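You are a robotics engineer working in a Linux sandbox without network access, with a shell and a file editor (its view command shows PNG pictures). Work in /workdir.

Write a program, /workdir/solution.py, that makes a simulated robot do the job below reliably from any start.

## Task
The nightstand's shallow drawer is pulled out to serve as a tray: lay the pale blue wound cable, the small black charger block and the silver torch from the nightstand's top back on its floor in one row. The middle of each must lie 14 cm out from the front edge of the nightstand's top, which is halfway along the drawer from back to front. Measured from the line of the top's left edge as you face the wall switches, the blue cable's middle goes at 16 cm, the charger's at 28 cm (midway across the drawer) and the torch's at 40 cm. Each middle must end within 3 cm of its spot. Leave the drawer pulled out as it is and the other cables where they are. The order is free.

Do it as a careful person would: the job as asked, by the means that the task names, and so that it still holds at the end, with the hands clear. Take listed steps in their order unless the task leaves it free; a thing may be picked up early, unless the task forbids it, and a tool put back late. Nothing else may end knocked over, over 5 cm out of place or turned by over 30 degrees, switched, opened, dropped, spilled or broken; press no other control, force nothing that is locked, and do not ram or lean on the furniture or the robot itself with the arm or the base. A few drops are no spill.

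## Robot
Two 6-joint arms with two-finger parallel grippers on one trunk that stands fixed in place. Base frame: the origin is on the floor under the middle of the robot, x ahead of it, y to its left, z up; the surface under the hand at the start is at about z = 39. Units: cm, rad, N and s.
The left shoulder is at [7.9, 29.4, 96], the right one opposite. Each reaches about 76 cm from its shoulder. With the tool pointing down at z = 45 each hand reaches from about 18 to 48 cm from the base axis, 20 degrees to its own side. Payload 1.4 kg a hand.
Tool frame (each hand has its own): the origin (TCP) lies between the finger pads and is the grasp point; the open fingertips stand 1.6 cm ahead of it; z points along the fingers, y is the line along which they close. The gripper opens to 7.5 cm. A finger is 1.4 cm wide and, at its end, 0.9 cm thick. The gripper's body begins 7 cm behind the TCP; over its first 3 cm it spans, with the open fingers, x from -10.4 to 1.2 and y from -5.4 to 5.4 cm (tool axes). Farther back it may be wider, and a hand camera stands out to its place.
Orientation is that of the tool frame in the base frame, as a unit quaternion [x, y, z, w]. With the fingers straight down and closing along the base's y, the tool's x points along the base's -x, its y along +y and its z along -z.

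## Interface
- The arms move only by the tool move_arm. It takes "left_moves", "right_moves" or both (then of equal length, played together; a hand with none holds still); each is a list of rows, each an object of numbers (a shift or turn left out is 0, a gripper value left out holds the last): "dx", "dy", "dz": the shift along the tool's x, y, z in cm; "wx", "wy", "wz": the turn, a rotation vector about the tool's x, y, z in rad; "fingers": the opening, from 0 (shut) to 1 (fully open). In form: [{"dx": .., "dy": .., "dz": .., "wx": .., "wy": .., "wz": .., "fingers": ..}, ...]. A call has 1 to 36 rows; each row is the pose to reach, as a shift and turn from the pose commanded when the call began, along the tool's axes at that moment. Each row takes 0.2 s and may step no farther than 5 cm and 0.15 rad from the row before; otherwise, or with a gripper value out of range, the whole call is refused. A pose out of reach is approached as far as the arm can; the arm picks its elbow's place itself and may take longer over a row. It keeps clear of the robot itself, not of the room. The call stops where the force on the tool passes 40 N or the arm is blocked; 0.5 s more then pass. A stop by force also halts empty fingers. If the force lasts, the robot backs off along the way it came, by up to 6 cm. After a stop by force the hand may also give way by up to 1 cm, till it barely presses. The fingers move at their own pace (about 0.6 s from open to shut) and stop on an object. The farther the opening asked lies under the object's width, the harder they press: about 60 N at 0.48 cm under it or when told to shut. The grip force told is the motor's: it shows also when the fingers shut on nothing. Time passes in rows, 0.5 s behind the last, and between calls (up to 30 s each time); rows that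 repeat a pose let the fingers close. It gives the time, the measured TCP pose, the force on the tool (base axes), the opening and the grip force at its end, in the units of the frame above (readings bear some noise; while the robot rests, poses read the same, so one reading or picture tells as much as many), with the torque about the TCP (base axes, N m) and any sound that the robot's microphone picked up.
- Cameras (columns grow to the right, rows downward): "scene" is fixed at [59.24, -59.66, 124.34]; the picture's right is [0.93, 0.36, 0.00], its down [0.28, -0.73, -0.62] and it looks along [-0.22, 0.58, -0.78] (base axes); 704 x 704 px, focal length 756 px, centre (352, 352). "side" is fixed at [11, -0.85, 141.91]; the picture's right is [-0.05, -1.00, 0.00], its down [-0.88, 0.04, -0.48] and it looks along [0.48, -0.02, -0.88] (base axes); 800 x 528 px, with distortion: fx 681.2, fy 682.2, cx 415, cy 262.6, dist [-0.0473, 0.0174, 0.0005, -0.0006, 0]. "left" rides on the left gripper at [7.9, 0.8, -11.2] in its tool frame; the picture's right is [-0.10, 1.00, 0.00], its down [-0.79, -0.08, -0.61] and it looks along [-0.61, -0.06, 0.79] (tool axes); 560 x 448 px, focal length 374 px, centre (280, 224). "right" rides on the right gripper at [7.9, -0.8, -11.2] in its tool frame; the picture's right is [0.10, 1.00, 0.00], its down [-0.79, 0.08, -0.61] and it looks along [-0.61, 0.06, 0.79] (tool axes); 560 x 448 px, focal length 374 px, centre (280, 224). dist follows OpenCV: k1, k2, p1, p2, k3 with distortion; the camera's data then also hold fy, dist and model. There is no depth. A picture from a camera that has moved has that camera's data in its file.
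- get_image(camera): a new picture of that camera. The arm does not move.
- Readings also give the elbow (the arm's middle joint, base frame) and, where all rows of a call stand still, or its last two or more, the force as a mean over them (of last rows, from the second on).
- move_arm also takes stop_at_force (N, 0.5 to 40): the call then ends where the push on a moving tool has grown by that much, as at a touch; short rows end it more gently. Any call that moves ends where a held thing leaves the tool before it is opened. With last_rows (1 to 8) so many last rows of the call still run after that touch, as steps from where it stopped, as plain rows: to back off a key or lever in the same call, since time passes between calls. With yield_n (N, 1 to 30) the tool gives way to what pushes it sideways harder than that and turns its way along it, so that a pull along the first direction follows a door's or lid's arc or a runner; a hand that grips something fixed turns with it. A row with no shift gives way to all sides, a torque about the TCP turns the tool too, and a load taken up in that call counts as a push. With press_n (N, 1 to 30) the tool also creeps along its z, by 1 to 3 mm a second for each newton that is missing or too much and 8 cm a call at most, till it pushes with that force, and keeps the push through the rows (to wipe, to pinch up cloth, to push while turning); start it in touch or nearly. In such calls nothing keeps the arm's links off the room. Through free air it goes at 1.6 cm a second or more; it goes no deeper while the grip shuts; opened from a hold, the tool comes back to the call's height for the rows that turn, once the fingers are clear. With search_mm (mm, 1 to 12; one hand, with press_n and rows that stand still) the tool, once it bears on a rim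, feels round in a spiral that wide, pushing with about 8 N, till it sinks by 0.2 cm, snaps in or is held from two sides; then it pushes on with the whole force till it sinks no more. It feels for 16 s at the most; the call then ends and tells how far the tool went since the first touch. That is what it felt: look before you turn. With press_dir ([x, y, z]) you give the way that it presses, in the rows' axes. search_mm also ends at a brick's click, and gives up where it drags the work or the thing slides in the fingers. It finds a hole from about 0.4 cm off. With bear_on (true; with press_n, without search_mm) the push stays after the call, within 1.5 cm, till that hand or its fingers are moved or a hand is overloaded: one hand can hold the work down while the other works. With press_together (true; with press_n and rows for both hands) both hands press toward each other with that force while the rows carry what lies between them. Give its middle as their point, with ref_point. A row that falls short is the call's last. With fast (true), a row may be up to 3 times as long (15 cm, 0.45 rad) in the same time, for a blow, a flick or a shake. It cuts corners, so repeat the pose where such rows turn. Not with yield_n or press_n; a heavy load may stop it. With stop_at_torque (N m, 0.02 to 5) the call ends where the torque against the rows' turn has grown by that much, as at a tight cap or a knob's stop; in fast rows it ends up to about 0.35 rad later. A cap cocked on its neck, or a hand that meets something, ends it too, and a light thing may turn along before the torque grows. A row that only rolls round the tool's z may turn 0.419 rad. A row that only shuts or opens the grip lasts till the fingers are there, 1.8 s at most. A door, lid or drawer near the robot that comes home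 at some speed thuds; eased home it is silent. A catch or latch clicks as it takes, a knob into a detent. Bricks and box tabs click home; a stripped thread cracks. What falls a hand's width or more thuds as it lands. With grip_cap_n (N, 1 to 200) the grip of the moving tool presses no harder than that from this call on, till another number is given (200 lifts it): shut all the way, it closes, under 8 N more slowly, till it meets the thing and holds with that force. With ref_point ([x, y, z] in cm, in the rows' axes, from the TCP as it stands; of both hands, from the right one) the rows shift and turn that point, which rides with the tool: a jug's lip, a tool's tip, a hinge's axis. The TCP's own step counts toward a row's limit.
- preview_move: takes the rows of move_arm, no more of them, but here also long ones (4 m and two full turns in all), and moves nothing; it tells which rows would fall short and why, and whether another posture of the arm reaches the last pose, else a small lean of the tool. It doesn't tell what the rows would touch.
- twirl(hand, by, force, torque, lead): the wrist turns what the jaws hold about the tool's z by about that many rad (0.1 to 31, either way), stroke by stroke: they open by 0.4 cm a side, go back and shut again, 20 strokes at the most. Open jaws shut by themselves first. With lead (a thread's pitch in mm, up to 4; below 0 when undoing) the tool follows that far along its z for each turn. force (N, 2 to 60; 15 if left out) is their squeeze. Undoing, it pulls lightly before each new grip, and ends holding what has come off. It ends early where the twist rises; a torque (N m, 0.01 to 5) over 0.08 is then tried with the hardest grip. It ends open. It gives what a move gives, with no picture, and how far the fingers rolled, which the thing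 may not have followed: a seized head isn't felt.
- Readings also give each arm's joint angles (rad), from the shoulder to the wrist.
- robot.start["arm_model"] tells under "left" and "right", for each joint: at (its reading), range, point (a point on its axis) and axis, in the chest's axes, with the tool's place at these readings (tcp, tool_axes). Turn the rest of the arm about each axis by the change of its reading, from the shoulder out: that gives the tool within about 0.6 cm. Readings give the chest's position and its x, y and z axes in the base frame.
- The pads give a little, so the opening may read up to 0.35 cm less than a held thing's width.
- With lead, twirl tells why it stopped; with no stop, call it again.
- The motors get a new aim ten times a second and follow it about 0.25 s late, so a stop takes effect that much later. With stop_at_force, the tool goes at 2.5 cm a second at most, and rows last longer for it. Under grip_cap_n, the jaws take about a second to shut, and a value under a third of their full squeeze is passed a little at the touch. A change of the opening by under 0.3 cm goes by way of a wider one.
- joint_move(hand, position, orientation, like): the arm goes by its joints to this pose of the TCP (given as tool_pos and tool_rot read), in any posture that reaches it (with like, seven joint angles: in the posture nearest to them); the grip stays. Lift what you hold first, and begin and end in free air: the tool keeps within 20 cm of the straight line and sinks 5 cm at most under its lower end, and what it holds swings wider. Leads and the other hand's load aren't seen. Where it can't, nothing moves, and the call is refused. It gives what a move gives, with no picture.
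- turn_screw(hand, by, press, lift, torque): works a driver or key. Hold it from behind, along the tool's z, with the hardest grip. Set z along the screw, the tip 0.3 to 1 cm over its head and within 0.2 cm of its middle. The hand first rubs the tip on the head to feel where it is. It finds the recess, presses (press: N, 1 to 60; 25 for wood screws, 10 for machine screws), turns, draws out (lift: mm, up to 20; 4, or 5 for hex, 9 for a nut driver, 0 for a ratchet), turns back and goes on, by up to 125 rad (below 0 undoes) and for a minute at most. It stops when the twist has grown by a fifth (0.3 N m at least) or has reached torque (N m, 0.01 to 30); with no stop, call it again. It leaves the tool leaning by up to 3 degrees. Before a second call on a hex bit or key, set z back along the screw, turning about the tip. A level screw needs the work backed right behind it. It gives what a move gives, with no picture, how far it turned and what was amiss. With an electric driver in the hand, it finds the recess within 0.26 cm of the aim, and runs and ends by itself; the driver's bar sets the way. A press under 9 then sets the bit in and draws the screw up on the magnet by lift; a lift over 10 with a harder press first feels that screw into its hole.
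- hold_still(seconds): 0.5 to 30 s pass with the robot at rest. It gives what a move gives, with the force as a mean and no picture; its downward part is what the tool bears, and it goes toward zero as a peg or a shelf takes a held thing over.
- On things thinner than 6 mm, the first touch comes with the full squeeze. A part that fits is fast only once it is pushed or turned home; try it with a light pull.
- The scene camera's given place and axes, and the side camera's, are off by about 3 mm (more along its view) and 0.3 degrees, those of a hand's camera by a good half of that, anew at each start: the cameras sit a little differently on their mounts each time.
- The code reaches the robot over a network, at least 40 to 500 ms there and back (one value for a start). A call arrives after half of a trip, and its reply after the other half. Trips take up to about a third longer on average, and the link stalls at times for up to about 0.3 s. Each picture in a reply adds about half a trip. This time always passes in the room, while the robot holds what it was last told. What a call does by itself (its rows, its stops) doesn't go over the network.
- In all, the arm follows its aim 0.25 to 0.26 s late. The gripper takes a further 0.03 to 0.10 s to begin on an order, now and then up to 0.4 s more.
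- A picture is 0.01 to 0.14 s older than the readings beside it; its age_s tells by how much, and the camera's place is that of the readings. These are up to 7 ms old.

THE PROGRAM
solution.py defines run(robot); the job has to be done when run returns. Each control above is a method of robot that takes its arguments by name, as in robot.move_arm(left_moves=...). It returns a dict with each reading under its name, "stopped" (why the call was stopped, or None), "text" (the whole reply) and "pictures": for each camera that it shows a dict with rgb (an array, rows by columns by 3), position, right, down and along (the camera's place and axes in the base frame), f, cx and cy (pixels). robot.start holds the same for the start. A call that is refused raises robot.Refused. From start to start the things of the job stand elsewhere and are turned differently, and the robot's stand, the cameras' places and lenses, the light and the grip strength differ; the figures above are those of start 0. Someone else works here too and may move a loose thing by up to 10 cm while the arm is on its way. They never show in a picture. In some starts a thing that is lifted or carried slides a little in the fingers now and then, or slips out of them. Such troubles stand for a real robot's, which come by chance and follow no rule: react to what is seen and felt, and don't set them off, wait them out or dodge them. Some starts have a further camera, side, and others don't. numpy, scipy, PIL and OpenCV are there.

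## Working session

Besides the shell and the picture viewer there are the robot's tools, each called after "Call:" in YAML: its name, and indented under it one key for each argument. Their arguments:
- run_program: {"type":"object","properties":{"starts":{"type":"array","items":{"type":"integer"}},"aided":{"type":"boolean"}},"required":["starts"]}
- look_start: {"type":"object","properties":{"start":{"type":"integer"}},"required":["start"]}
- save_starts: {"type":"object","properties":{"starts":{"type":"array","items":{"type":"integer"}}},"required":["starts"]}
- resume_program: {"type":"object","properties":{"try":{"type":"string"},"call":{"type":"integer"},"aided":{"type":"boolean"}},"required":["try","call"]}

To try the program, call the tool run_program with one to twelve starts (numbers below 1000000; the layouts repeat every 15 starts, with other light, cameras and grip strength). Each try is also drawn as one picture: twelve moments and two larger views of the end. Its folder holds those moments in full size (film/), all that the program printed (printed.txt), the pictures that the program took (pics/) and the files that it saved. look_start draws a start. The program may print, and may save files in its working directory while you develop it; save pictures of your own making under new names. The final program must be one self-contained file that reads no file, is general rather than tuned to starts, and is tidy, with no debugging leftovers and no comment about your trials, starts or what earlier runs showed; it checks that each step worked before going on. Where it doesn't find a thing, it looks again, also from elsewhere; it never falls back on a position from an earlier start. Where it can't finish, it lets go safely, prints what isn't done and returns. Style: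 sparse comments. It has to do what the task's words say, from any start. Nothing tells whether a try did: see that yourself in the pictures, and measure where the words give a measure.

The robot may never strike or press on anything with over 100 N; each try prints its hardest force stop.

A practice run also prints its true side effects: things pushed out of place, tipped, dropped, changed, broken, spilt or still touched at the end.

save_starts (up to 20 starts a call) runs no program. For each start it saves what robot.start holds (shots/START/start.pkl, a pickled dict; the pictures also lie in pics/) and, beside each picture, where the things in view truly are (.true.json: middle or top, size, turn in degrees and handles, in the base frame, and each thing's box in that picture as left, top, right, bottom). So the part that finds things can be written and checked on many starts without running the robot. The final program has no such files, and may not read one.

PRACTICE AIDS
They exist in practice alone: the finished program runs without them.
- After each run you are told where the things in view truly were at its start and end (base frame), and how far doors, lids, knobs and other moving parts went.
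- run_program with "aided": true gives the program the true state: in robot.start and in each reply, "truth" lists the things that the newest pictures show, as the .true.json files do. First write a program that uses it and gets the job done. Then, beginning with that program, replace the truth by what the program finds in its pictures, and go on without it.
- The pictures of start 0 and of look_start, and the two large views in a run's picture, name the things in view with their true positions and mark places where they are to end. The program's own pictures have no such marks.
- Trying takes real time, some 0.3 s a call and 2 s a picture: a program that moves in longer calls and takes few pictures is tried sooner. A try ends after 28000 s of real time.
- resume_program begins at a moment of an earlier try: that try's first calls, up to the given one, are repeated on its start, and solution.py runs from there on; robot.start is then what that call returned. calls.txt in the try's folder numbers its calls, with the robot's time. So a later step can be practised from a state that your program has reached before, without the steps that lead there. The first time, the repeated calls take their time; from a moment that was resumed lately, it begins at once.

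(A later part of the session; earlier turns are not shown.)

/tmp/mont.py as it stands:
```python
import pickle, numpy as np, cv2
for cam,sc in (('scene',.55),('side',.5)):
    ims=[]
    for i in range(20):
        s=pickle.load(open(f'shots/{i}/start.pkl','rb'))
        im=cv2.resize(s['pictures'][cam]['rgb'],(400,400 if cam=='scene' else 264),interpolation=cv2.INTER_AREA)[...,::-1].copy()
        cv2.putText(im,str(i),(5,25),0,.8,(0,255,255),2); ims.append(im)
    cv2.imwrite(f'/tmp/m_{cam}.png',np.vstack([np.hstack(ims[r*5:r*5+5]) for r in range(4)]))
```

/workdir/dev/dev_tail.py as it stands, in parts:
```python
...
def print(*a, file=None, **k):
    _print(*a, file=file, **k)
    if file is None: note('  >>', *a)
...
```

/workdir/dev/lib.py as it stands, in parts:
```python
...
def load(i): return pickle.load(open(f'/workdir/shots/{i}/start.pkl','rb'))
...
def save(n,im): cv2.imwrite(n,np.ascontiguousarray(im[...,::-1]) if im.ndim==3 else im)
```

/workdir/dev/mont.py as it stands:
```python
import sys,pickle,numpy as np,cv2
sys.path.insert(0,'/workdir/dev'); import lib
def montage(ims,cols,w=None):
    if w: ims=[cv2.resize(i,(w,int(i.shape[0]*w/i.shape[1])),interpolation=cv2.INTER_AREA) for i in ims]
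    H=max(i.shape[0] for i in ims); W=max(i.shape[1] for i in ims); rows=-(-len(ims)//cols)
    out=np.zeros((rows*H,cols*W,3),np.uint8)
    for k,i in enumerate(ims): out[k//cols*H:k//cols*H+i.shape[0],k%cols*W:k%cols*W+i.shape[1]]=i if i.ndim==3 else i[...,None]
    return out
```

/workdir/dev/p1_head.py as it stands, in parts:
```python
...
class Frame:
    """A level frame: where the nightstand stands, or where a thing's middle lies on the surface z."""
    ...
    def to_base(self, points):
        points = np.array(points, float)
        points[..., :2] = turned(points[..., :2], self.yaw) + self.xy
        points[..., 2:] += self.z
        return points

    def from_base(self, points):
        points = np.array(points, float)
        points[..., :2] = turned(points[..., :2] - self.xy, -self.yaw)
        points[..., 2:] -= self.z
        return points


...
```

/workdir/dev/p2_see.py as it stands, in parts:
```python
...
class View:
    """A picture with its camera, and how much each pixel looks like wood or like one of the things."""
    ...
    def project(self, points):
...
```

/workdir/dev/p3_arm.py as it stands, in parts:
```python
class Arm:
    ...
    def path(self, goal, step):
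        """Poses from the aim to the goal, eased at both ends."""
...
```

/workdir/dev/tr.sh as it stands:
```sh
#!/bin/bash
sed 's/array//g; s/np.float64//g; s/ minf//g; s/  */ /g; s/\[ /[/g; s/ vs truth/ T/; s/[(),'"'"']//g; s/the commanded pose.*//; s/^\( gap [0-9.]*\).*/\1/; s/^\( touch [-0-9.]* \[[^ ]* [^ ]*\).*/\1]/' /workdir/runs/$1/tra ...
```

```bash
cd /workdir/runs; for d in 022 030 034 036 042 043 046 050; do f=$(ls -d ${d}_* | head -1); echo "$d: $(grep -h 'grip_cap\|GRIP_FORCE\|GRIP_N' $f/solution.py | head -3 | tr -s ' ' | tr '\n' '|' | cut -c1-250)"; done; grep -H 'left the tool' 036*/printed.txt 04[2356]*/printed.txt 05[34]*/printed.txt | sed 's/printed.txt.The//; s/arm was stopped: stopped//; s/(.*//' ; ../dev/tr.sh 053_start50022 | grep -A6 'plan cable' | head -30
```

```text
022: 
030:  self.set_gap(0, lift, grip_cap_n=force)|
034:  self.set_gap(0, lift, grip_cap_n=force)|
036:  self.set_gap(0, lift, grip_cap_n=force)|
042:  self.set_gap(0, lift, grip_cap_n=force)|
043:  self.set_gap(0, lift, grip_cap_n=force)|
046:  self.set_gap(0, lift, grip_cap_n=force)|
050:  self.set_gap(0, lift, grip_cap_n=force)|
036_start50012/ right  in row 4 
036_start50017/ left  in row 8 
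036_start50017/ left  in row 4 
042_start50022/ right  in row 1 
042_start50022/ left  in row 4 
042_start61202/ right  in row 14 
042_start61205/ right  in row 14 
042_start61207/ left  in row 8 
043_start61209/ left  in row 4 
043_start61210/ left  in row 9 
043_start61212/ right  in row 1 
043_start61214/ right  in row 4 
043_start82506/ right  in row 2 
043_start82507/ left  in row 5 
043_start82509/ left  in row 4 
045_start82507/ left  in row 6 
046_start50022/ right  in row 14 
046_start50022/ left  in row 4 
046_start61210/ right  in row 5 
046_start61210/ left  in row 10 
046_start61212/ right  in row 5 
053_start50017/ left  in row 4 
053_start50022/ right  in row 10 
053_start50022/ left  in row 4 
053_start50022/ left  in row 7 
054_start90000/ left  in row 4 
054_start90007/ left  in row 4 
054_start90008/ left  in row 12 
054_start90008/ left  in row 4 
054_start90008/ left  in row 4 
054_start90008/ left  in row 2 
054_start90011/ left  in row 4 
 plan cable l [57.  21.6 54.2 51.5 40.  4. ] 7.5 [36.5 16.8 41.2 51.5] 9
 plan charger l [55.  12.3 54.  -0.9 20.  0. ] 6.8 [36.6 6.7 41.  -50.9] 2 #6 sight [-0.5 -0.5] -2 -0.4 T [-0.7 -0.1] -2; #7 sight [0.2 -0.1] 1 -0.5 T [-0.5 -0.2] -1; touch -1.03 [0.2 0.]; gap 2.91; carry 2.9 z 54; carry 2.9 z 59;
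 >> The right arm was stopped: stopped in row 10 right hand: the held thing left the tool;  carry 0.01 z 62; gap 6.58;
#12 surveyT torch [59.7 -14.1]10 e0.6/1 cable [58.1 22.4]77 e0.5/-8 charg [56.5 12.2]-1 e0.3/-1 D [38.0 5.1 39.0]
 plan torch r [56.8 -14.6 54.  10.3 24.  0. ] 6.6 [36.5 -2.8 41.  50.3] 10
 plan cable l [57.  21.8 54.2 50.2 36.  4. ] 7.5 [36.5 16.9 41.2 50.2] 9
 plan charger l [55.  12.3 54.  -0.6 20.  0. ] 6.8 [36.6 6.7 41.  -50.6] 2 #13 sight [0.1 -0.6] -1 -0.3 T [-0.4 -0.4] 0; #14 sight [0. 0.] 0 -0.4 T [-0.3 -0.4] 0; touch -0.59 [0.2 0.1]; gap 2.91; carry 2.91 z 55; carry 2.91 z 59; carry 2.89 z 61; carry 2.89 z 44; touch 0.68 [0.3 0.3]; gap 6.56;
#19 surveyT torch [39. -0.3]51 m6.3 e0.1/3 cable [58.2 22.4]79 e0.4/-6 charg [56.5 12.2]1 e0.3/1 D [38.0 5.1 39.0]
 plan torch r [37.8 -1.8 41.  50.9 16.  0. ] 6.6 [36.2 -7.1 41.  40.9] 12
 plan cable l [57.  21.6 54.2 52.4 40.  4. ] 7.5 [36.5 16.8 41.2 52.4] 10
 plan charger l [55.  12.2 54.  1.1 20.  0. ] 6.8 [35.9 6.6 41.  -48.9] 3 #20 sight [0.4 -0.3] -2 -0.6 T [0.4 -0.1] 1; #21 sight [0.2 -0. ] 0 -0.6 T [0.5 -0.2] 1; touch -0.28 [0.2 0.2]; gap 2.95; carry 2.95 z 43; carry 2.95 z 46; touch -0.33 [0.3 0.2]; gap 6.65;
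#26 surveyT torch [38.1 -5.4]41 m1.2 e0.1/2 cable [58.1 22.6]79 e0.6/-6 charg [56.4 12.2]-1 e0.4/-1 D [38.0 5.1 39.0]
 plan cable l [56.9 21.8 54.2 51.7 40.  4. ] 7.5 [36.5 16.8 41.2 51.7] 9
 plan charger l [54.9 12.2 54.  -0.6 20.  0. ] 6.8 [36.6 6.7 41.  -50.6] 2 #27 sight [0.7 -0.8] -3 0.2 T [0.4 -0.6] -4; #28 sight [0.2 -0.2] 0 -0.1 T [0.7 -0.8] -4; touch 0.17 [0.1 -0.1]; gap 3.53; carry 3.53 z 57; carry 3.53 z 60; carry 3.47 z 60; carry 3.47 z 45; touch 0.12 [-0. 0.]; gap 6.78;
#33 surveyT torch [38. -5.5]42 m1.1 e0.1/3 cable [58. 22.5]78 e0.6/-7 charg [37.6 6.3]-49 m0.8 e0.6/-2 D [38.0 5.1 39.0]
 plan cable l [56.8 21.7 54.2 51.3 40.  4. ] 7.5 [36.5 16.8 41.2 51.3] 9 #34 sight [0.  -0.7] -2 0.3 T [-0.2 -0.2] -9; #35 sight [-0.  -0.1] -2 0.2 T [-0.3 -0.3] -11; touch 0.05 [0.3 -0.1]; gap 2.5;
 >> The left arm was stopped: stopped in row 4 left hand: the held thing left the tool;  carry 0.01 z 56;
 >> The fingers got no firm hold of the cable. gap 7.5;
#40 surveyT torch [38. -5.4]41 m1.1 e0.1/2 cable [58. 22.9]57 e0.6/-2 charg [37.5 6.3]-49 m0.8 e0.6/-2 D [38.0 5.1 39.0]
 plan cable l [56.8 22.4 54.3 38.7 28.  4. ] 7.5 [36.5 16.9 41.3 48.7] 5 #41 sight [0.3 -0.7] -4 0.3 T [-0.  -0.1] -6; #42 sight [-0.1 -0.2] 0 0.3 T [-0.2 -0.3] -6; touch -0.15 [0.3 -0.1]; gap 2.59; carry 2.59 z 56; carry 2.59 z 60; carry 2.58 z 60;
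 >> The left arm was stopped: stopped in row 7 left hand: the held thing left the tool;  carry 0.01 z 56; gap 7.47;
#47 surveyT torch [37.9 -5.5]42 m1.0 e0.2/3 cable [46.1 22.9]77 m10.1 e0.8/-158 charg [37.5 6.4]-49 m0.9 e0.6/-2 D [38.0 5.1 39.0]
 plan cable l [45.7 22.9 41.2 -112.4 -8.  4. ] 7.5 [37.2 17.3 41.2 -72.4] 13 #48 sight None T None;
 >> The cable does not lie as the survey showed.
#53 surveyT torch [38. -5.5]41 m1.1 e0.1/2 cable [46.2 23. ]73 m10.3 e0.9/-162 charg [37.5 6.3]-49 m0.8 e0.6/-2 D [38.0 5.1 39.0]
 plan cable l [45.8 23.  41.3 -116.1 -12.  4. ] 7.5 [37.1 17.3 41.3 -86.1] 13 #54 sight [1.  0.9] -5 0.1 T [0.1 0.7] -167; #55 sight [0.3 -0.1] -3 0.4 T [0.3 0.6] -170; touch 0.01 [0. 0.]; gap 4.05; carry 4.05 z 44; carry 4.05 z 47; touch 0.06 [-0.4 0.3]; gap 7.48;
#60 surveyT torch [37.8 -5.5]41 m1.0 e0.3/2 cable [36.8 17.9]97 m0.9 e1.0/-166 charg [37.4 6.3]-48 m0.8 e0.6/-1 D [38.0 5.1 39.0]
 >> Done: the torch lies 1.0 cm from its spot.
 >> Done: the cable lies 0.9 cm from its spot.
 >> Done: the charger lies 0.8 cm from its spot.
```

```bash
cd /workdir/runs; sed -n 1,16p 053_start50022/trace.txt | cut -c1-200; ls */trace.txt | cut -c1-3 | uniq -c | tr '\n' ' '; cat ../dev/exp8_tail.py; cat ../dev/cab.py | head -30
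```

```text
#5 surveyT torch [ 67.4 -16.7]-0 minf e0.5/-0 cable [58.2 22.4]78 minf e0.4/-7 charg [56.5 12.3]-1 minf e0.3/-1 D [38.0, 5.1, 39.0]
  plan torch ('r', array([ 64.1, -16.6,  54.3,  -0.4,  40. ,   7. ]), 6.6, array([36.3, -1. , 41.3, 49.6]), 14)
  plan cable ('l', array([57. , 21.6, 54.2, 51.5, 40. ,  4. ]), 7.5, array([36.5, 16.8, 41.2, 51.5]), 9)
  plan charger ('l', array([55. , 12.3, 54. , -0.9, 20. ,  0. ]), 6.8, array([ 36.6,   6.7,  41. , -50.9]), 2)
  #6 sight (array([-0.5, -0.5]), -2, np.float64(-0.4)) vs truth (array([-0.7, -0.1]), -2)
  #7 sight (array([ 0.2, -0.1]), 1, np.float64(-0.5)) vs truth (array([-0.5, -0.2]), -1)
  touch -1.03 [ 0.2  0.  -0.9 -0.3  1.3  0.2]
  gap 2.91 [ 0.2  0.1  0.4  0.   0.3 -0. ]
   carry 2.9 z 54
   carry 2.9 z 59
  >> The right arm was stopped: stopped in row 10 (right hand): the held thing left the tool; the commanded pose is now the measured one
   carry 0.01 z 62
  gap 6.58 [-0.3 -0.2 -0.8 -0.3 -0.6  0. ]
#12 surveyT torch [ 59.7 -14.1]10 minf e0.6/1 cable [58.1 22.4]77 minf e0.5/-8 charg [56.5 12.2]-1 minf e0.3/-1 D [38.0, 5.1, 39.0]
  plan torch ('r', array([ 56.8, -14.6,  54. ,  10.3,  24. ,   0. ]), 6.6, array([36.5, -2.8, 41. , 50.3]), 10)
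  plan cable ('l', array([57. , 21.8, 54.2, 50.2, 36. ,  4. ]), 7.5, array([36.5, 16.9, 41.2, 50.2]), 9)
      3 008       1 009       2 010       6 011       3 013       6 015       6 016       1 018       6 019       8 022       6 023       1 024       1 025       1 026       1 027       1 028       1 029       4 030       1 031       1 032       5 034       1 035       3 041       2 045       5 046       6 047       6 048       3 049       8 050       6 051       3 052       5 053 

# practice harness: lets each thing go once near the top's front edge
class Dropped(Exception): pass
DROP = dict(todo=set(DROPS), name=None)
_set_down, _transfer = Arm.set_down, Job.transfer
def set_down(self, goal):
    name, job = DROP['name'], DROP['job']
    if name in DROP['todo'] and self.aim[2] > 57 and goal[2] < 50:
        DROP['todo'].discard(name)
        rng = np.random.default_rng(int(abs(job.robot.start['right_tool_pos'][0] * 100 + job.stand.xy[0] * 1e4)) + len(name))
        at = rng.uniform(*DROPS[name])
        poses = self.path(raised(goal, self.aim[2] - goal[2]), 2.5)
        g = DROP['move'].grasp
        if name == 'torch':
            k = int(np.argmin(np.abs(job.stand.from_base(poses[:, :3])[:, 0] - at)))
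            self.follow(poses, [0] * k + [5.5] * (len(poses) - k))
        else:
            poses = self.path(raised(goal, self.aim[2] - goal[2]), 0.5)
            mid = poses[:, :2] + turned(g.held.xy - g.pose[:2], poses[:, 3] - g.pose[3])
            k = int(np.argmin(np.abs(job.stand.from_base(mid)[:, 0] - at)))
            self.move(poses[k], 2.5); self.move(raised(self.aim, -2.5), 1.5); self.set_gap(6.0, 0)
        note(f'  DROP {name} at {at:.1f}')
        raise Dropped
    return _set_down(self, goal)
def transfer(self, move):
    DROP.update(name=move.name, job=self, move=move)
    try: return _transfer(self, move)
    except Dropped:
        DROP['report'] = move.name
        return True
Arm.set_down, Job.transfer = set_down, transfer
def a_report(r, self, thorough):
    name = DROP.pop('report', None)
    if name and name in TR:
        t = TR[name]; note('  LANDED', name, self.stand.from_base(t['centre']), t['yaw'], t.get('tilt'), t.get('foot_top_z'))
wrapf(Job, 'survey', a_report)
import glob,re
for f in sorted(glob.glob('/workdir/runs/0[12]*/trace.txt')):
    run=f.split('/')[3]
    if int(run[:3])<15: continue
    t=open(f).read()
    for blk in t.split('survey')[1:]:
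        m=re.findall(r"plan (\w+) \('(\w)', array\(\[(.*?)\]\), (?:np.float64\()?([\d.]+)",blk)
        g=re.search(r'gap ([\d.]+)',blk); 
        if not g: continue
        import pickle
        s=re.findall(r'#(\d+) sight (.*)',blk)
        L=pickle.load(open(f.replace('trace.txt','log.pkl'),'rb')) if 'L' not in dir() or last!=run else L; last=run
        e=L[int(s[-1][0])-1]
        if e['name']!='cable': continue
        p=[x for x in m if x[0]=='cable'][0]; pose=[float(x) for x in p[2].split(',')]
        tr=e['truth'].get('cable')
        touch=re.search(r'touch (\S+)',blk).group(1); car=re.findall(r'carry ([\d.]+)',blk)
        print(run,s[-1][0],p[1],'turn %4.0f'%((pose[3]-tr['yaw']+180)%360-180),'tilt',pose[4],pose[5],'open',p[3],'touch',touch,'gap',g.group(1),car[:1],car[-1:],'FAIL' if 'no firm' in blk else '', re.sub(r'array|[(),]','',s[-1][1]).split('vs')[0])
```

```bash
cd /workdir; cp solution.py dev/final_v4.py; cat > solution.py <<'E'
def run(robot):
    print(robot.start["text"][:600])
    r = robot.get_image(camera="scene")
    print([t for t in r.get("truth", []) if t["name"] == "wound cable"])
E
```

```text
(no output)
```

Call:
resume_program:
  try: "054_start90008"
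  call: 117
  aided: true

```text
start 90008: the program ran to its end; ended at 180 s after 1 calls; force stops 0; side effects: hank was dropped, not set down; picture: runs/055_start90008/film.png
truly, at the start (base frame, cm): charger middle [51.7, 12.0, 53.1], turned -90.0 degrees; nightstand drawer top [33.0, 5.1, 39.0], turned -90.0 degrees; torch middle [64.1, -16.0, 54.2], turned 0.0 degrees; wound cable middle [53.4, 22.2, 52.9], turned 125.0 degrees; small plug middle [56.8, 5.4, 52.3], turned 123.0 degrees; nightstand drawer middle [35.0, 5.1, 41.9], slid to 30.0 (shut 0.0, open 30.0); wound cable middle [55.4, -2.1, 53.4], turned -139.0 degrees; wide plug middle [68.3, -8.2, 52.4], turned -171.0 degrees
truly, at the end (base frame, cm): charger middle [51.7, 12.0, 53.1], turned -90.0 degrees; nightstand drawer top [33.0, 5.1, 39.0], turned -90.0 degrees; torch middle [33.2, -6.6, 41.2], turned 40.0 degrees; wound cable middle [31.0, 16.4, 39.9], turned 133.0 degrees; handset cord middle [7.2, -58.3, 55.9]; hash key middle [27.3, -62.8, 58.5], slid to -0.0 (shut 0.0, open 0.2); zero key middle [27.3, -60.6, 58.5], slid to -0.0 (shut 0.0, open 0.2); star key middle [27.3, -58.4, 58.5], slid to -0.0 (shut 0.0, open 0.2); nine key middle [29.7, -62.8, 58.5], slid to -0.0 (shut 0.0, open 0.2); eight key middle [29.7, -60.6, 58.5], slid to -0.0 (shut 0.0, open 0.2); seven key middle [29.7, -58.4, 58.5], slid to -0.0 (shut 0.0, open 0.2); handset middle [31.4, -52.7, 60.6], turned -90.0 degrees; six key middle [32.1, -62.8, 58.5], slid to -0.0 (shut 0.0, open 0.2); five key middle [32.1, -60.6, 58.5], slid to -0.0 (shut 0.0, open 0.2); four key middle [32.1, -58.4, 58.5], slid to -0.0 (shut 0.0, open 0.2); telephone middle [31.5, -57.5, 57.1], turned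 -90.0 degrees
truly, parts that move: nightstand drawer slides from 0 (shut) to 300 (open) mm: 300 at the start, 300 to 300 on the way, 300 at the end; hash key slides from 0 (shut) to 2 (open) mm: -0 at the start, -0 to -0 on the way, -0 at the end; zero key slides from 0 (shut) to 2 (open) mm: -0 at the start, -0 to -0 on the way, -0 at the end; star key slides from 0 (shut) to 2 (open) mm: -0 at the start, -0 to -0 on the way, -0 at the end; nine key slides from 0 (shut) to 2 (open) mm: -0 at the start, -0 to -0 on the way, -0 at the end; eight key slides from 0 (shut) to 2 (open) mm: -0 at the start, -0 to -0 on the way, -0 at the end; seven key slides from 0 (shut) to 2 (open) mm: -0 at the start, -0 to -0 on the way, -0 at the end; six key slides from 0 (shut) to 2 (open) mm: -0 at the start, -0 to -0 on the way, -0 at the end
time: 179.4
left_tool_pos: [0.46, 61.49, 86.05]
left_tool_rot: [0.767, -0.641, -0.004, -0.001]
left_ft_force: [2.0, -5.6, 0.1]
left_wrist_torque: [0.07, 0.03, -0.01]
left_finger_gap: 7.42
left_finger_force: 0.1
left_joint angles: [-1.744, 0.431, 0.0, 1.782, 0.922, 1.574, 0.005]
left_elbow: [3.67, 42.92, 120.0]
right_tool_pos: [0.39, -61.64, 86.1]
right_tool_rot: [0.767, 0.642, -0.006, 0.003]
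right_ft_force: [0.9, 1.0, -0.3]
right_wrist_torque: [-0.02, 0.05, 0.0]
right_finger_gap: 7.46
right_finger_force: 0.0
right_joint angles: [-1.745, 0.429, 0.0, 1.782, 0.918, 1.574, 0.002]
right_elbow: [3.8
[{'name': 'wound cable', 'centre': [31.0, 16.4, 39.9], 'size': [7.4, 5.2, 2.1], 'yaw': 133.0, 'tilt': 10, 'foot_top_z': [38.3, 41.5]}]
```

```bash
cd /workdir; cat > solution.py <<'E'
def run(robot):
    s = robot.start
    print(s["stopped"], s["left_finger_gap"], s["left_finger_force"], s["left_tool_pos"])
    for c in ("left", "scene", "side"):
        r = robot.get_image(camera=c)
        print([t for t in r.get("truth", []) if t["name"] == "wound cable"])
E
```

```text
(no output)
```

Call:
resume_program:
  try: "054_start90008"
  call: 111
  aided: true

```text
start 90008: the program ran to its end; ended at 167 s after 3 calls; force stops 0; side effects: hank is still touched; picture: runs/056_start90008/film.png
truly, at the start (base frame, cm): charger middle [51.7, 12.0, 53.1], turned -90.0 degrees; nightstand drawer top [33.0, 5.1, 39.0], turned -90.0 degrees; torch middle [64.1, -16.0, 54.2], turned 0.0 degrees; wound cable middle [53.4, 22.2, 52.9], turned 125.0 degrees; small plug middle [56.8, 5.4, 52.3], turned 123.0 degrees; nightstand drawer middle [35.0, 5.1, 41.9], slid to 30.0 (shut 0.0, open 30.0); wound cable middle [55.4, -2.1, 53.4], turned -139.0 degrees; wide plug middle [68.3, -8.2, 52.4], turned -171.0 degrees
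truly, at the end (base frame, cm): charger middle [51.7, 12.0, 53.1], turned -90.0 degrees; nightstand drawer top [33.0, 5.1, 39.0], turned -90.0 degrees; torch middle [33.2, -6.6, 41.2], turned 40.0 degrees; wound cable middle [52.5, 22.2, 59.5], turned 127.0 degrees; small plug middle [56.8, 5.4, 52.3], turned 123.0 degrees; wound cable middle [55.4, -2.1, 53.4], turned -139.0 degrees; charging cable middle [75.0, 8.0, 52.3]; nightstand drawer middle [35.0, 5.1, 41.9], slid to 30.0 (shut 0.0, open 30.0); handset cord middle [7.2, -58.3, 55.9]; wide plug middle [68.3, -8.2, 52.4], turned -171.0 degrees; hash key middle [27.3, -62.8, 58.5], slid to -0.0 (shut 0.0, open 0.2); zero key middle [27.3, -60.6, 58.5], slid to -0.0 (shut 0.0, open 0.2); star key middle [27.3, -58.4, 58.5], slid to -0.0 (shut 0.0, open 0.2); nine key middle [29.7, -62.8, 58.5], slid to -0.0 (shut 0.0, open 0.2); eight key middle [29.7, -60.6, 58.5], slid to -0.0 (shut 0.0, open 0.2); seven key middle [29.7, -58.4, 58.5], slid to -0.0 (shut 0.0, open 0.2)
truly, parts that move: nightstand drawer slides from 0 (shut) to 300 (open) mm: 300 at the start, 300 to 300 on the way, 300 at the end; hash key slides from 0 (shut) to 2 (open) mm: -0 at the start, -0 to -0 on the way, -0 at the end; zero key slides from 0 (shut) to 2 (open) mm: -0 at the start, -0 to -0 on the way, -0 at the end; star key slides from 0 (shut) to 2 (open) mm: -0 at the start, -0 to -0 on the way, -0 at the end; nine key slides from 0 (shut) to 2 (open) mm: -0 at the start, -0 to -0 on the way, -0 at the end; eight key slides from 0 (shut) to 2 (open) mm: -0 at the start, -0 to -0 on the way, -0 at the end; seven key slides from 0 (shut) to 2 (open) mm: -0 at the start, -0 to -0 on the way, -0 at the end; six key slides from 0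 (shut) to 2 (open) mm: -0 at the start, -0 to -0 on the way, -0 at the end
None 3.93 16.0 [51.95, 22.74, 60.29]
[{'name': 'wound cable', 'centre': [52.7, 22.2, 59.4], 'size': [7.4, 5.2, 2.1], 'yaw': 127.0, 'tilt': 11, 'foot_top_z': [57.8, 61.1]}, {'name': 'wound cable', 'centre': [55.4, -2.1, 53.4], 'size': [9.6, 5.4, 2.7], 'yaw': -139.0, 'tilt': 0, 'foot_top_z': [52.0, 54.8]}]
[{'name': 'wound cable', 'centre': [52.7, 22.2, 59.4], 'size': [7.4, 5.2, 2.1], 'yaw': 127.0, 'tilt': 11, 'foot_top_z': [57.8, 61.1]}, {'name': 'wound cable', 'centre': [55.4, -2.1, 53.4], 'size': [9.6, 5.4, 2.7], 'yaw': -139.0, 'tilt': 0, 'foot_top_z': [52.0, 54.8]}]
[{'name': 'wound cable', 'centre': [52.5, 22.2, 59.5], 'size': [7.4, 5.2, 2.1], 'yaw': 127.0, 'tilt': 11, 'foot_top_z': [57.8, 61.1]}, {'name': 'wound cable', 'centre': [55.4, -2.1, 53.4], 'size': [9.6, 5.4, 2.7], 'yaw': -139.0, 'tilt': 0, 'foot_top_z': [52.0, 54.8]}]
```

```bash
cd /workdir/runs/056_start90008; ls pics | tail -8; cat printed.txt | cut -c1-200
```

```text
137_left.json
137_left.png
138_scene.json
138_scene.png
139_side.json
139_side.png
None 3.93 16.0 [51.95, 22.74, 60.29]
[{'name': 'wound cable', 'centre': [52.7, 22.2, 59.4], 'size': [7.4, 5.2, 2.1], 'yaw': 127.0, 'tilt': 11, 'foot_top_z': [57.8, 61.1]}, {'name': 'wound cable', 'centre': [55.4, -2.1, 53.4], 'size': [9.
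[{'name': 'wound cable', 'centre': [52.7, 22.2, 59.4], 'size': [7.4, 5.2, 2.1], 'yaw': 127.0, 'tilt': 11, 'foot_top_z': [57.8, 61.1]}, {'name': 'wound cable', 'centre': [55.4, -2.1, 53.4], 'size': [9.
[{'name': 'wound cable', 'centre': [52.5, 22.2, 59.5], 'size': [7.4, 5.2, 2.1], 'yaw': 127.0, 'tilt': 11, 'foot_top_z': [57.8, 61.1]}, {'name': 'wound cable', 'centre': [55.4, -2.1, 53.4], 'size': [9.
```

View /workdir/runs/056_start90008/pics/137_left.png

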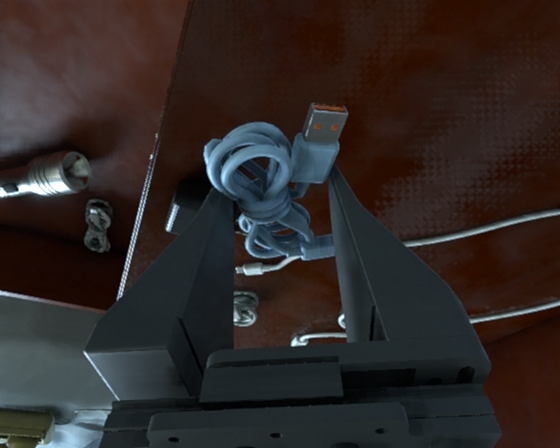

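```bash
cd /workdir/runs; python - <<'E'
from PIL import Image, ImageDraw
import glob,os
fs=['054_start90008/pics/%s_side.png'%k for k in ('145','192','203','229')]+sorted(glob.glob('054_start90008/pics/*_side.png'))[-3:]
print(fs)
im=Image.new('RGB',(1200,600))
for i,f in enumerate(fs):
    a=Image.open(f).convert('RGB').crop((200,150,500,450)); ImageDraw.Draw(a).text((4,4),os.path.basename(f),fill='yellow'); im.paste(a,((i%4)*300,(i//4)*300))
im.save('/tmp/m.png')
E
```

```text
['054_start90008/pics/145_side.png', '054_start90008/pics/192_side.png', '054_start90008/pics/203_side.png', '054_start90008/pics/229_side.png', '054_start90008/pics/299_side.png', '054_start90008/pics/335_side.png', '054_start90008/pics/380_side.png']
```

View /tmp/m.png

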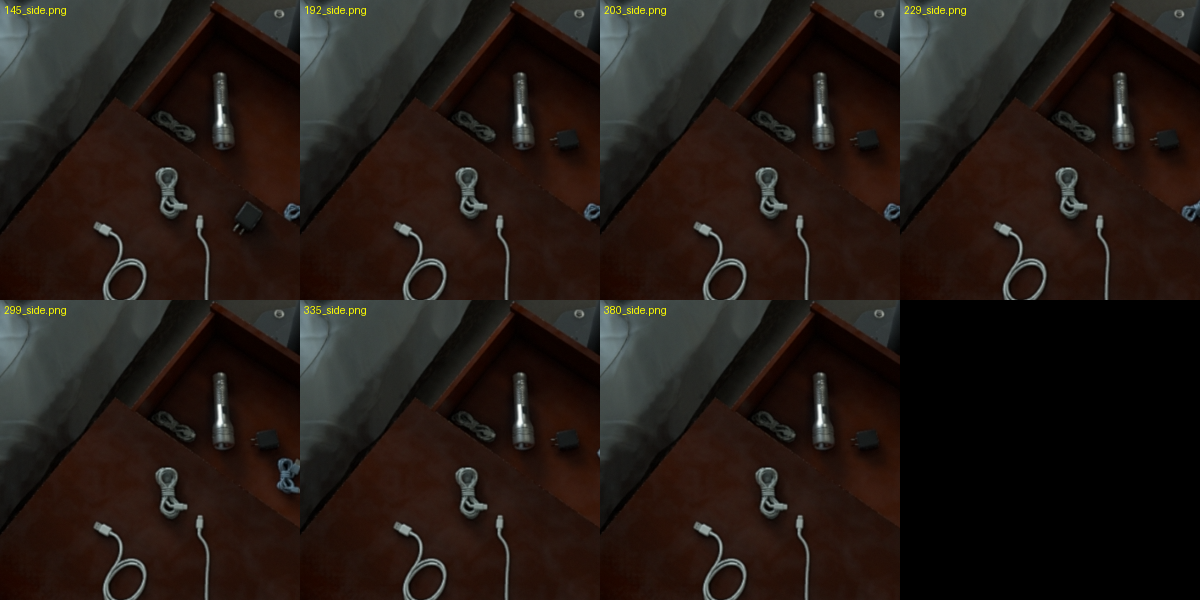

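```bash
cd /workdir/dev; cp final_v4.py ../solution.py; for f in exp_tail.py exp[2-7]_tail.py exp9_tail.py; do echo "== $f $(wc -l <$f)"; head -c 420 $f; echo; done; python cab.py 2>&1 | tail -40 | cut -c1-150
```

```text
== exp_tail.py 31

def run(robot):
    robot.start['pictures'] = dict.fromkeys(['scene', 'side'])
    job = Job(robot); job.survey(False)
    m = job.next_move(['charger']); job.transfer(*m); job.survey(False)
    stand = job.stand; room = Room(stand, clutter(job.views, stand, 'cable', job.places['cable'])); arm = job.arms['left']
    home = job.places['cable'].xy
    for turn, lean, a, sink in COMBOS:
        if not arm.parked: arm.r
== exp2_tail.py 11

def run(robot):
    arm = Arm(robot, 'left'); pics = []
    def pic(): 
        r = robot.get_image(camera='left'); pics.append(r['pictures']['left']['rgb']); t = truth_things(r).get('cable'); _print('   ', t and (t['centre'], t['yaw'], t.get('tilt')))
    _print(arm.gap, arm.pose); pic()
    arm.rise(arm.aim[2] + 2.5, 1.0); _print('lifted', arm.gap); pic()
    for k in range(8):
        r = robot.hold_still(seconds
== exp3_tail.py 28

def run(robot):
    robot.start['pictures'] = dict.fromkeys(['scene', 'side'])
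    job = Job(robot); out = []
    rng = np.random.default_rng(int(robot.start['left_tool_pos'][0] * 100))
    try:
        for k in range(12):
            DIP['cable'], SQUEEZE['cable'] = (4, 20) if k % 3 < 2 else (0, 20)
            job.survey(False); place = job.places['cable']
            if place is None or place.z != TOP_Z: break
  
== exp4_tail.py 11

def run(robot):
    arm = Arm(robot, 'left'); ims = []
    def pic():
        r = robot.get_image(camera='left'); t = truth_things(r).get('cable'); print(r['time'], round(r['left_finger_gap'], 2), r['left_finger_force'], t and (t['centre'], t['yaw']))
        ims.append(r['pictures']['left']['rgb'][20:320, 150:450])
    pic()
    robot.hold_still(seconds=3); pic()
    arm.follow(arm.path(raised(arm.aim, 1.5), 1.5), 
== exp5_tail.py 12

def run(robot):
    def say(tag):
        r = robot.get_image(camera='scene'); t = truth_things(r).get('cable')
        r2 = robot.hold_still(seconds=0.5)
        _print(tag, t and (t['centre'], t['yaw']), 'gap', r2['left_finger_gap'], 'z', r2['left_tool_pos'])
    _print('start gap', robot.start['left_finger_gap'])
    say('after slip')
    robot.get_image(camera='left')
    arm = Arm(robot, 'left')
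    arm.let_go(
== exp6_tail.py 9

def run(robot):
    arm = Arm(robot, 'right')
    for k in range(4):
        r = robot.move_arm(right_moves=[dict(dz=0.2), dict(dz=0.4)]); arm.note(r)
        _print(arm.pose, r['stopped'], r['text'][:r['text'].find('left_tool_pos')][:400], r['right_elbow'])
    _print(r['text'][-500:])
    _print(robot.preview_move(right_moves=[dict(dz=1), dict(dz=3)])['text'][:700])
    r = robot.move_arm(right_moves=[dict(dz=-0.2
== exp7_tail.py 16

def run(robot):
    out = {}
    for hand in HANDS:
        s = 1 if hand == 'right' else -1
        arm = Arm(robot, hand); other = Arm(robot, 'left' if s > 0 else 'right')
        other.swing(ASIDE); arm.swing(AHEAD)
        for y, z, heading, tilt in itertools.product((-26, -18, -10, -2) if s > 0 else (-10,), (42, 60), (-40, 0, 40, 80), (0, 20, 40)):
            poses = np.array([[x, s * y, z, s * heading, tilt, 
== exp9_tail.py 20


# practice harness: first lays each thing near the top's edge and forbids grips there
_into, _grasps = into_drawer, grasps
def into_drawer(room, name, grasp):
    if grasp.held.z != TOP_Z or name not in NAMES:
        return _into(room, name, grasp)
    options = np.array(list(itertools.product(np.arange(2, 13, 0.5), (0, 2, -2, 4, -4), range(-180, 180, 10))), float)
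    costs = 100 - 8 * options[:, 0] + abs(options
015_start21 12 l turn -179 tilt 28.0 0.0 open 7.4 touch 0.22 gap 2.61 [] []  [ 0.1 -0.2] 0 np.float640.1 
015_start24 20 l turn  175 tilt 24.0 0.0 open 7.4 touch -0.12 gap 2.43 [] []  [0. 0.] 1 np.float640.0 
015_start25 12 l turn   -0 tilt 20.0 0.0 open 7.4 touch -0.69 gap 2.58 [] []  [0.5 0. ] -2 np.float64-0.6 
015_start26 23 l turn  159 tilt 28.0 0.0 open 7.5 touch 0.14 gap 2.57 [] []  [-0.  0.] 0 np.float64-0.2 
015_start27 24 l turn  -31 tilt 36.0 0.0 open 7.5 touch 0.3 gap 1.25 [] []  [-0.1  0.1] -1 np.float640.1 
015_start27 28 l turn  -12 tilt 32.0 0.0 open 7.5 touch 0.28 gap 2.51 [] []  [-0.2 -0. ] 2 np.float640.2 
Traceback (most recent call last):
  File "/workdir/dev/cab.py", line 12, in <module>
    L=pickle.load(open(f.replace('trace.txt','log.pkl'),'rb')) if 'L' not in dir() or last!=run else L; last=run
                  ~~~~^^^^^^^^^^^^^^^^^^^^^^^^^^^^^^^^^^^^^^^
FileNotFoundError: [Errno 2] No such file or directory: '/workdir/runs/015_start44/log.pkl'
```

```bash
cd /workdir/dev; cat exp3_tail.py; sed -n 9,31p exp_tail.py; cat ../runs/030_*/printed.txt | cut -c1-170 | head -60
```

```text
def run(robot):
    robot.start['pictures'] = dict.fromkeys(['scene', 'side'])
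    job = Job(robot); out = []
    rng = np.random.default_rng(int(robot.start['left_tool_pos'][0] * 100))
    try:
        for k in range(12):
            DIP['cable'], SQUEEZE['cable'] = (4, 20) if k % 3 < 2 else (0, 20)
            job.survey(False); place = job.places['cable']
            if place is None or place.z != TOP_Z: break
            room = Room(job.stand, clutter(job.views, job.stand, 'cable', place))
            gs = [g for g in grasps(room, 'cable', place, []) if g.hand == 'left']
            if not gs: break
            grasp = gs[0]; arm = job.arms['left']
            if k == 0: home = job.stand.to_base([6.5, 19.0])
            pose = job.approach('cable', place, grasp, 5)
            if pose is None: continue
            ok = arm.shut(SQUEEZE['cable']); g = arm.gap
            ok = ok and arm.lift(CARRY_Z - 1)
            out.append(f"{DIP['cable']} t{wrap(pose[3] - place.yaw):.0f} h{pose[3]:.0f} {pose[4]:.0f}/{pose[5]:.0f} {g:.2f} {arm.gap:.2f} {'ok' if ok else 'FAIL'}")
            if ok:
                turns = rng.uniform(-180, 180, 40)
                c, rel = best_release(room, 'cable', grasp, TOP_Z, np.tile(home, (40, 1)), turns, -np.abs(turns) / 40 + rng.uniform(0, 3, 40))
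                arm.set_down(reachable('left', rel + np.r_[pose[:2] - grasp.pose[:2], 0, 0, 0, 0]) if c < 1e3 else pose)
            elif arm.holding and arm.pose[2] > pose[2] + 1.5: arm.set_down(pose)
            arm.let_go(grasp.gap)
        job.arms['left'].park()
    finally: _print(' | '.join(out))
        if not arm.parked: arm.rise(66); job.view('side'); job.view('left')
        place = tplace('cable'); point = (a, 0.4)
        best = None
        for flip, sg in itertools.product((0, 180), (1, -1)):
            P = np.array([[*place.to_base(point), 0, wrap(place.yaw + turn + flip), t, sg * lean] for t in range(-10, 45, 2)], float)
            gap = 7.5 if abs(turn) > 10 else 6.6
            P[:, 2] = place.z + .25 + tip_depth(P, gap)
            c = abs(P[:, 4] - 26) + 1e3 * (np.minimum(reach_margin('left', P), reach_margin('left', raised(P, 6))) < .6) + 1e3 * (room.crowding(P, gap) > .9)
            if best is None or c.min() < best[0]: best = c.min(), P[c.argmin()]
        if best[0] > 500: note('EXP', turn, lean, 'infeasible'); continue
        g = Grasp('left', best[1], gap, place, 0); job.doubted['cable'] = place.xy
        pose = job.approach('cable', place, g)
        if pose is None: note('EXP', turn, lean, 'no approach'); continue
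        tz = arm.pose[2] - pose[2]
        arm.set_gap(0, -sink * (tip_depth(pose, gap) - tip_depth(pose, 3))); g1 = arm.gap
        ok = arm.rise(arm.aim[2] + 5, 1.5); job.view('left'); t = TR['cable']; p2 = tplace('cable')
        note('EXP', turn, lean, a, sink, 'pose', pose[3:], 'tz %.1f gap %.1f %.1f' % (tz, g1, arm.gap), 'rot', round(wrap(p2.yaw - place.yaw)), 'z', t['centre'][2], 'tilt', t['tilt'])
        if arm.gap > 0.5:
            back = pose.copy(); back[:2] += np.clip(home - place.xy, -2, 2); arm.carry(reachable('left', back), arm.pose[2])
        arm.set_gap(gap, 0.8)
    arm.park()
COMBOS = [(t, l, a, k) for t, l, a, k in ((0, 12, -.2, 1), (18, 8, -.6, 1), (-18, 8, .4, 1), (0, 16, -.2, 1), (27, 4, -.8, 1), (-27, 4, .8, 1), (9, 12, -.4, 1), (-9, 12, 0, 0),
          (18, 12, -.6, 1), (-18, 12, .4, 1), (27, 0, -.3, 1), (-27, 0, .2, 1), (0, 12, -.2, 0), (36, 0, -.9, 1), (-36, 0, 1.0, 1), (0, 20, -.2, 1))]
The left arm was stopped: stopped in row 4 (left hand): the held thing left the tool; the commanded pose is now the measured one
4 t-180 h91 -8/-4 3.92 3.86 ok | 4 t-180 h43 8/-4 3.46 2.28 FAIL
4 t0 h-14 16/4 2.77 2.77 ok | 4 t0 h-29 20/4 2.90 2.89 ok | 0 t0 h-28 20/0 3.04 3.06 ok | 4 t0 h-8 20/4 3.05 3.05 ok | 4 t0 h-11 20/4 3.11 3.11 ok | 0 t0 h-13 20/0 3.14 3
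4 t-27 h54 36/0 2.61 2.60 ok | 4 t0 h-14 20/4 2.69 2.69 ok | 0 t0 h10 20/0 3.15 3.15 ok | 4 t0 h2 20/4 2.63 2.63 ok | 4 t0 h4 20/4 2.95 2.95 ok | 0 t0 h-39 20/0 3.14 3.14
The left arm was stopped: stopped in row 1 (left hand): the force on the tool passed its limit at 40 N (the readings are from after the stop); the commanded pose is now t
The left arm was stopped: stopped in row 8 (left hand): the held thing left the tool; the commanded pose is now the measured one
4 t0 h-80 2/4 3.18 3.18 ok | 4 t0 h-40 0/4 2.84 2.84 ok | 0 t-180 h-77 12/0 3.55 3.60 ok | 4 t-180 h12 8/-4 2.55 2.53 ok | 4 t-180 h8 8/-4 2.56 2.56 ok | 0 t-180 h2 8/0 2
```

```bash
cd /workdir/dev; cat > t_ortho.py <<'E'
import pickle,glob,sys,numpy as np,cv2
sys.path.insert(0,'/workdir'); import importlib.util
sp=importlib.util.spec_from_file_location('S','/workdir/dev/final_v4.py'); S=importlib.util.module_from_spec(sp); sp.loader.exec_module(S)
out=[]
for f in sorted(glob.glob('/workdir/runs/05[0-3]*/log.pkl')):
    for e in pickle.load(open(f,'rb')):
        if e.get('name')=='cable' and e.get('seen') and len(out)<60:
            xy,yaw,z=e['seen']; v=S.View(e['pic']); fr=S.Frame(xy,yaw,z)
            g=np.stack(np.meshgrid(np.arange(-5,5,1/40),np.arange(4,-4,-1/40)),-1)
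            p=fr.to_base(np.dstack([g,np.full(g.shape[:2],1.2)]))
            uv=v.project(p)
            if uv[...,1].min()<0: continue
            im=cv2.remap(e['pic']['rgb'],uv,None,cv2.INTER_CUBIC)
            d=fr.from_base(v.position); 
            im=np.clip(im*(200/np.percentile(im,99)),0,255).astype(np.uint8)
            for k in range(-4,5): cv2.line(im,(200+40*k,0),(200+40*k,8),(255,255,0)); cv2.line(im,(0,160+40*k),(8,160+40*k),(255,255,0))
            cv2.putText(im,str(np.round(d)),(10,310),0,0.5,(255,255,0))
            out.append((np.degrees(np.arctan2(d[1],d[0])),im))
out.sort(key=lambda t:t[0]); print(len(out))
from mont import montage
cv2.imwrite('/tmp/m.png',montage([out[i][1] for i in np.linspace(0,len(out)-1,6).astype(int)],3)[...,::-1])
E
python t_ortho.py
```

```text
40
```

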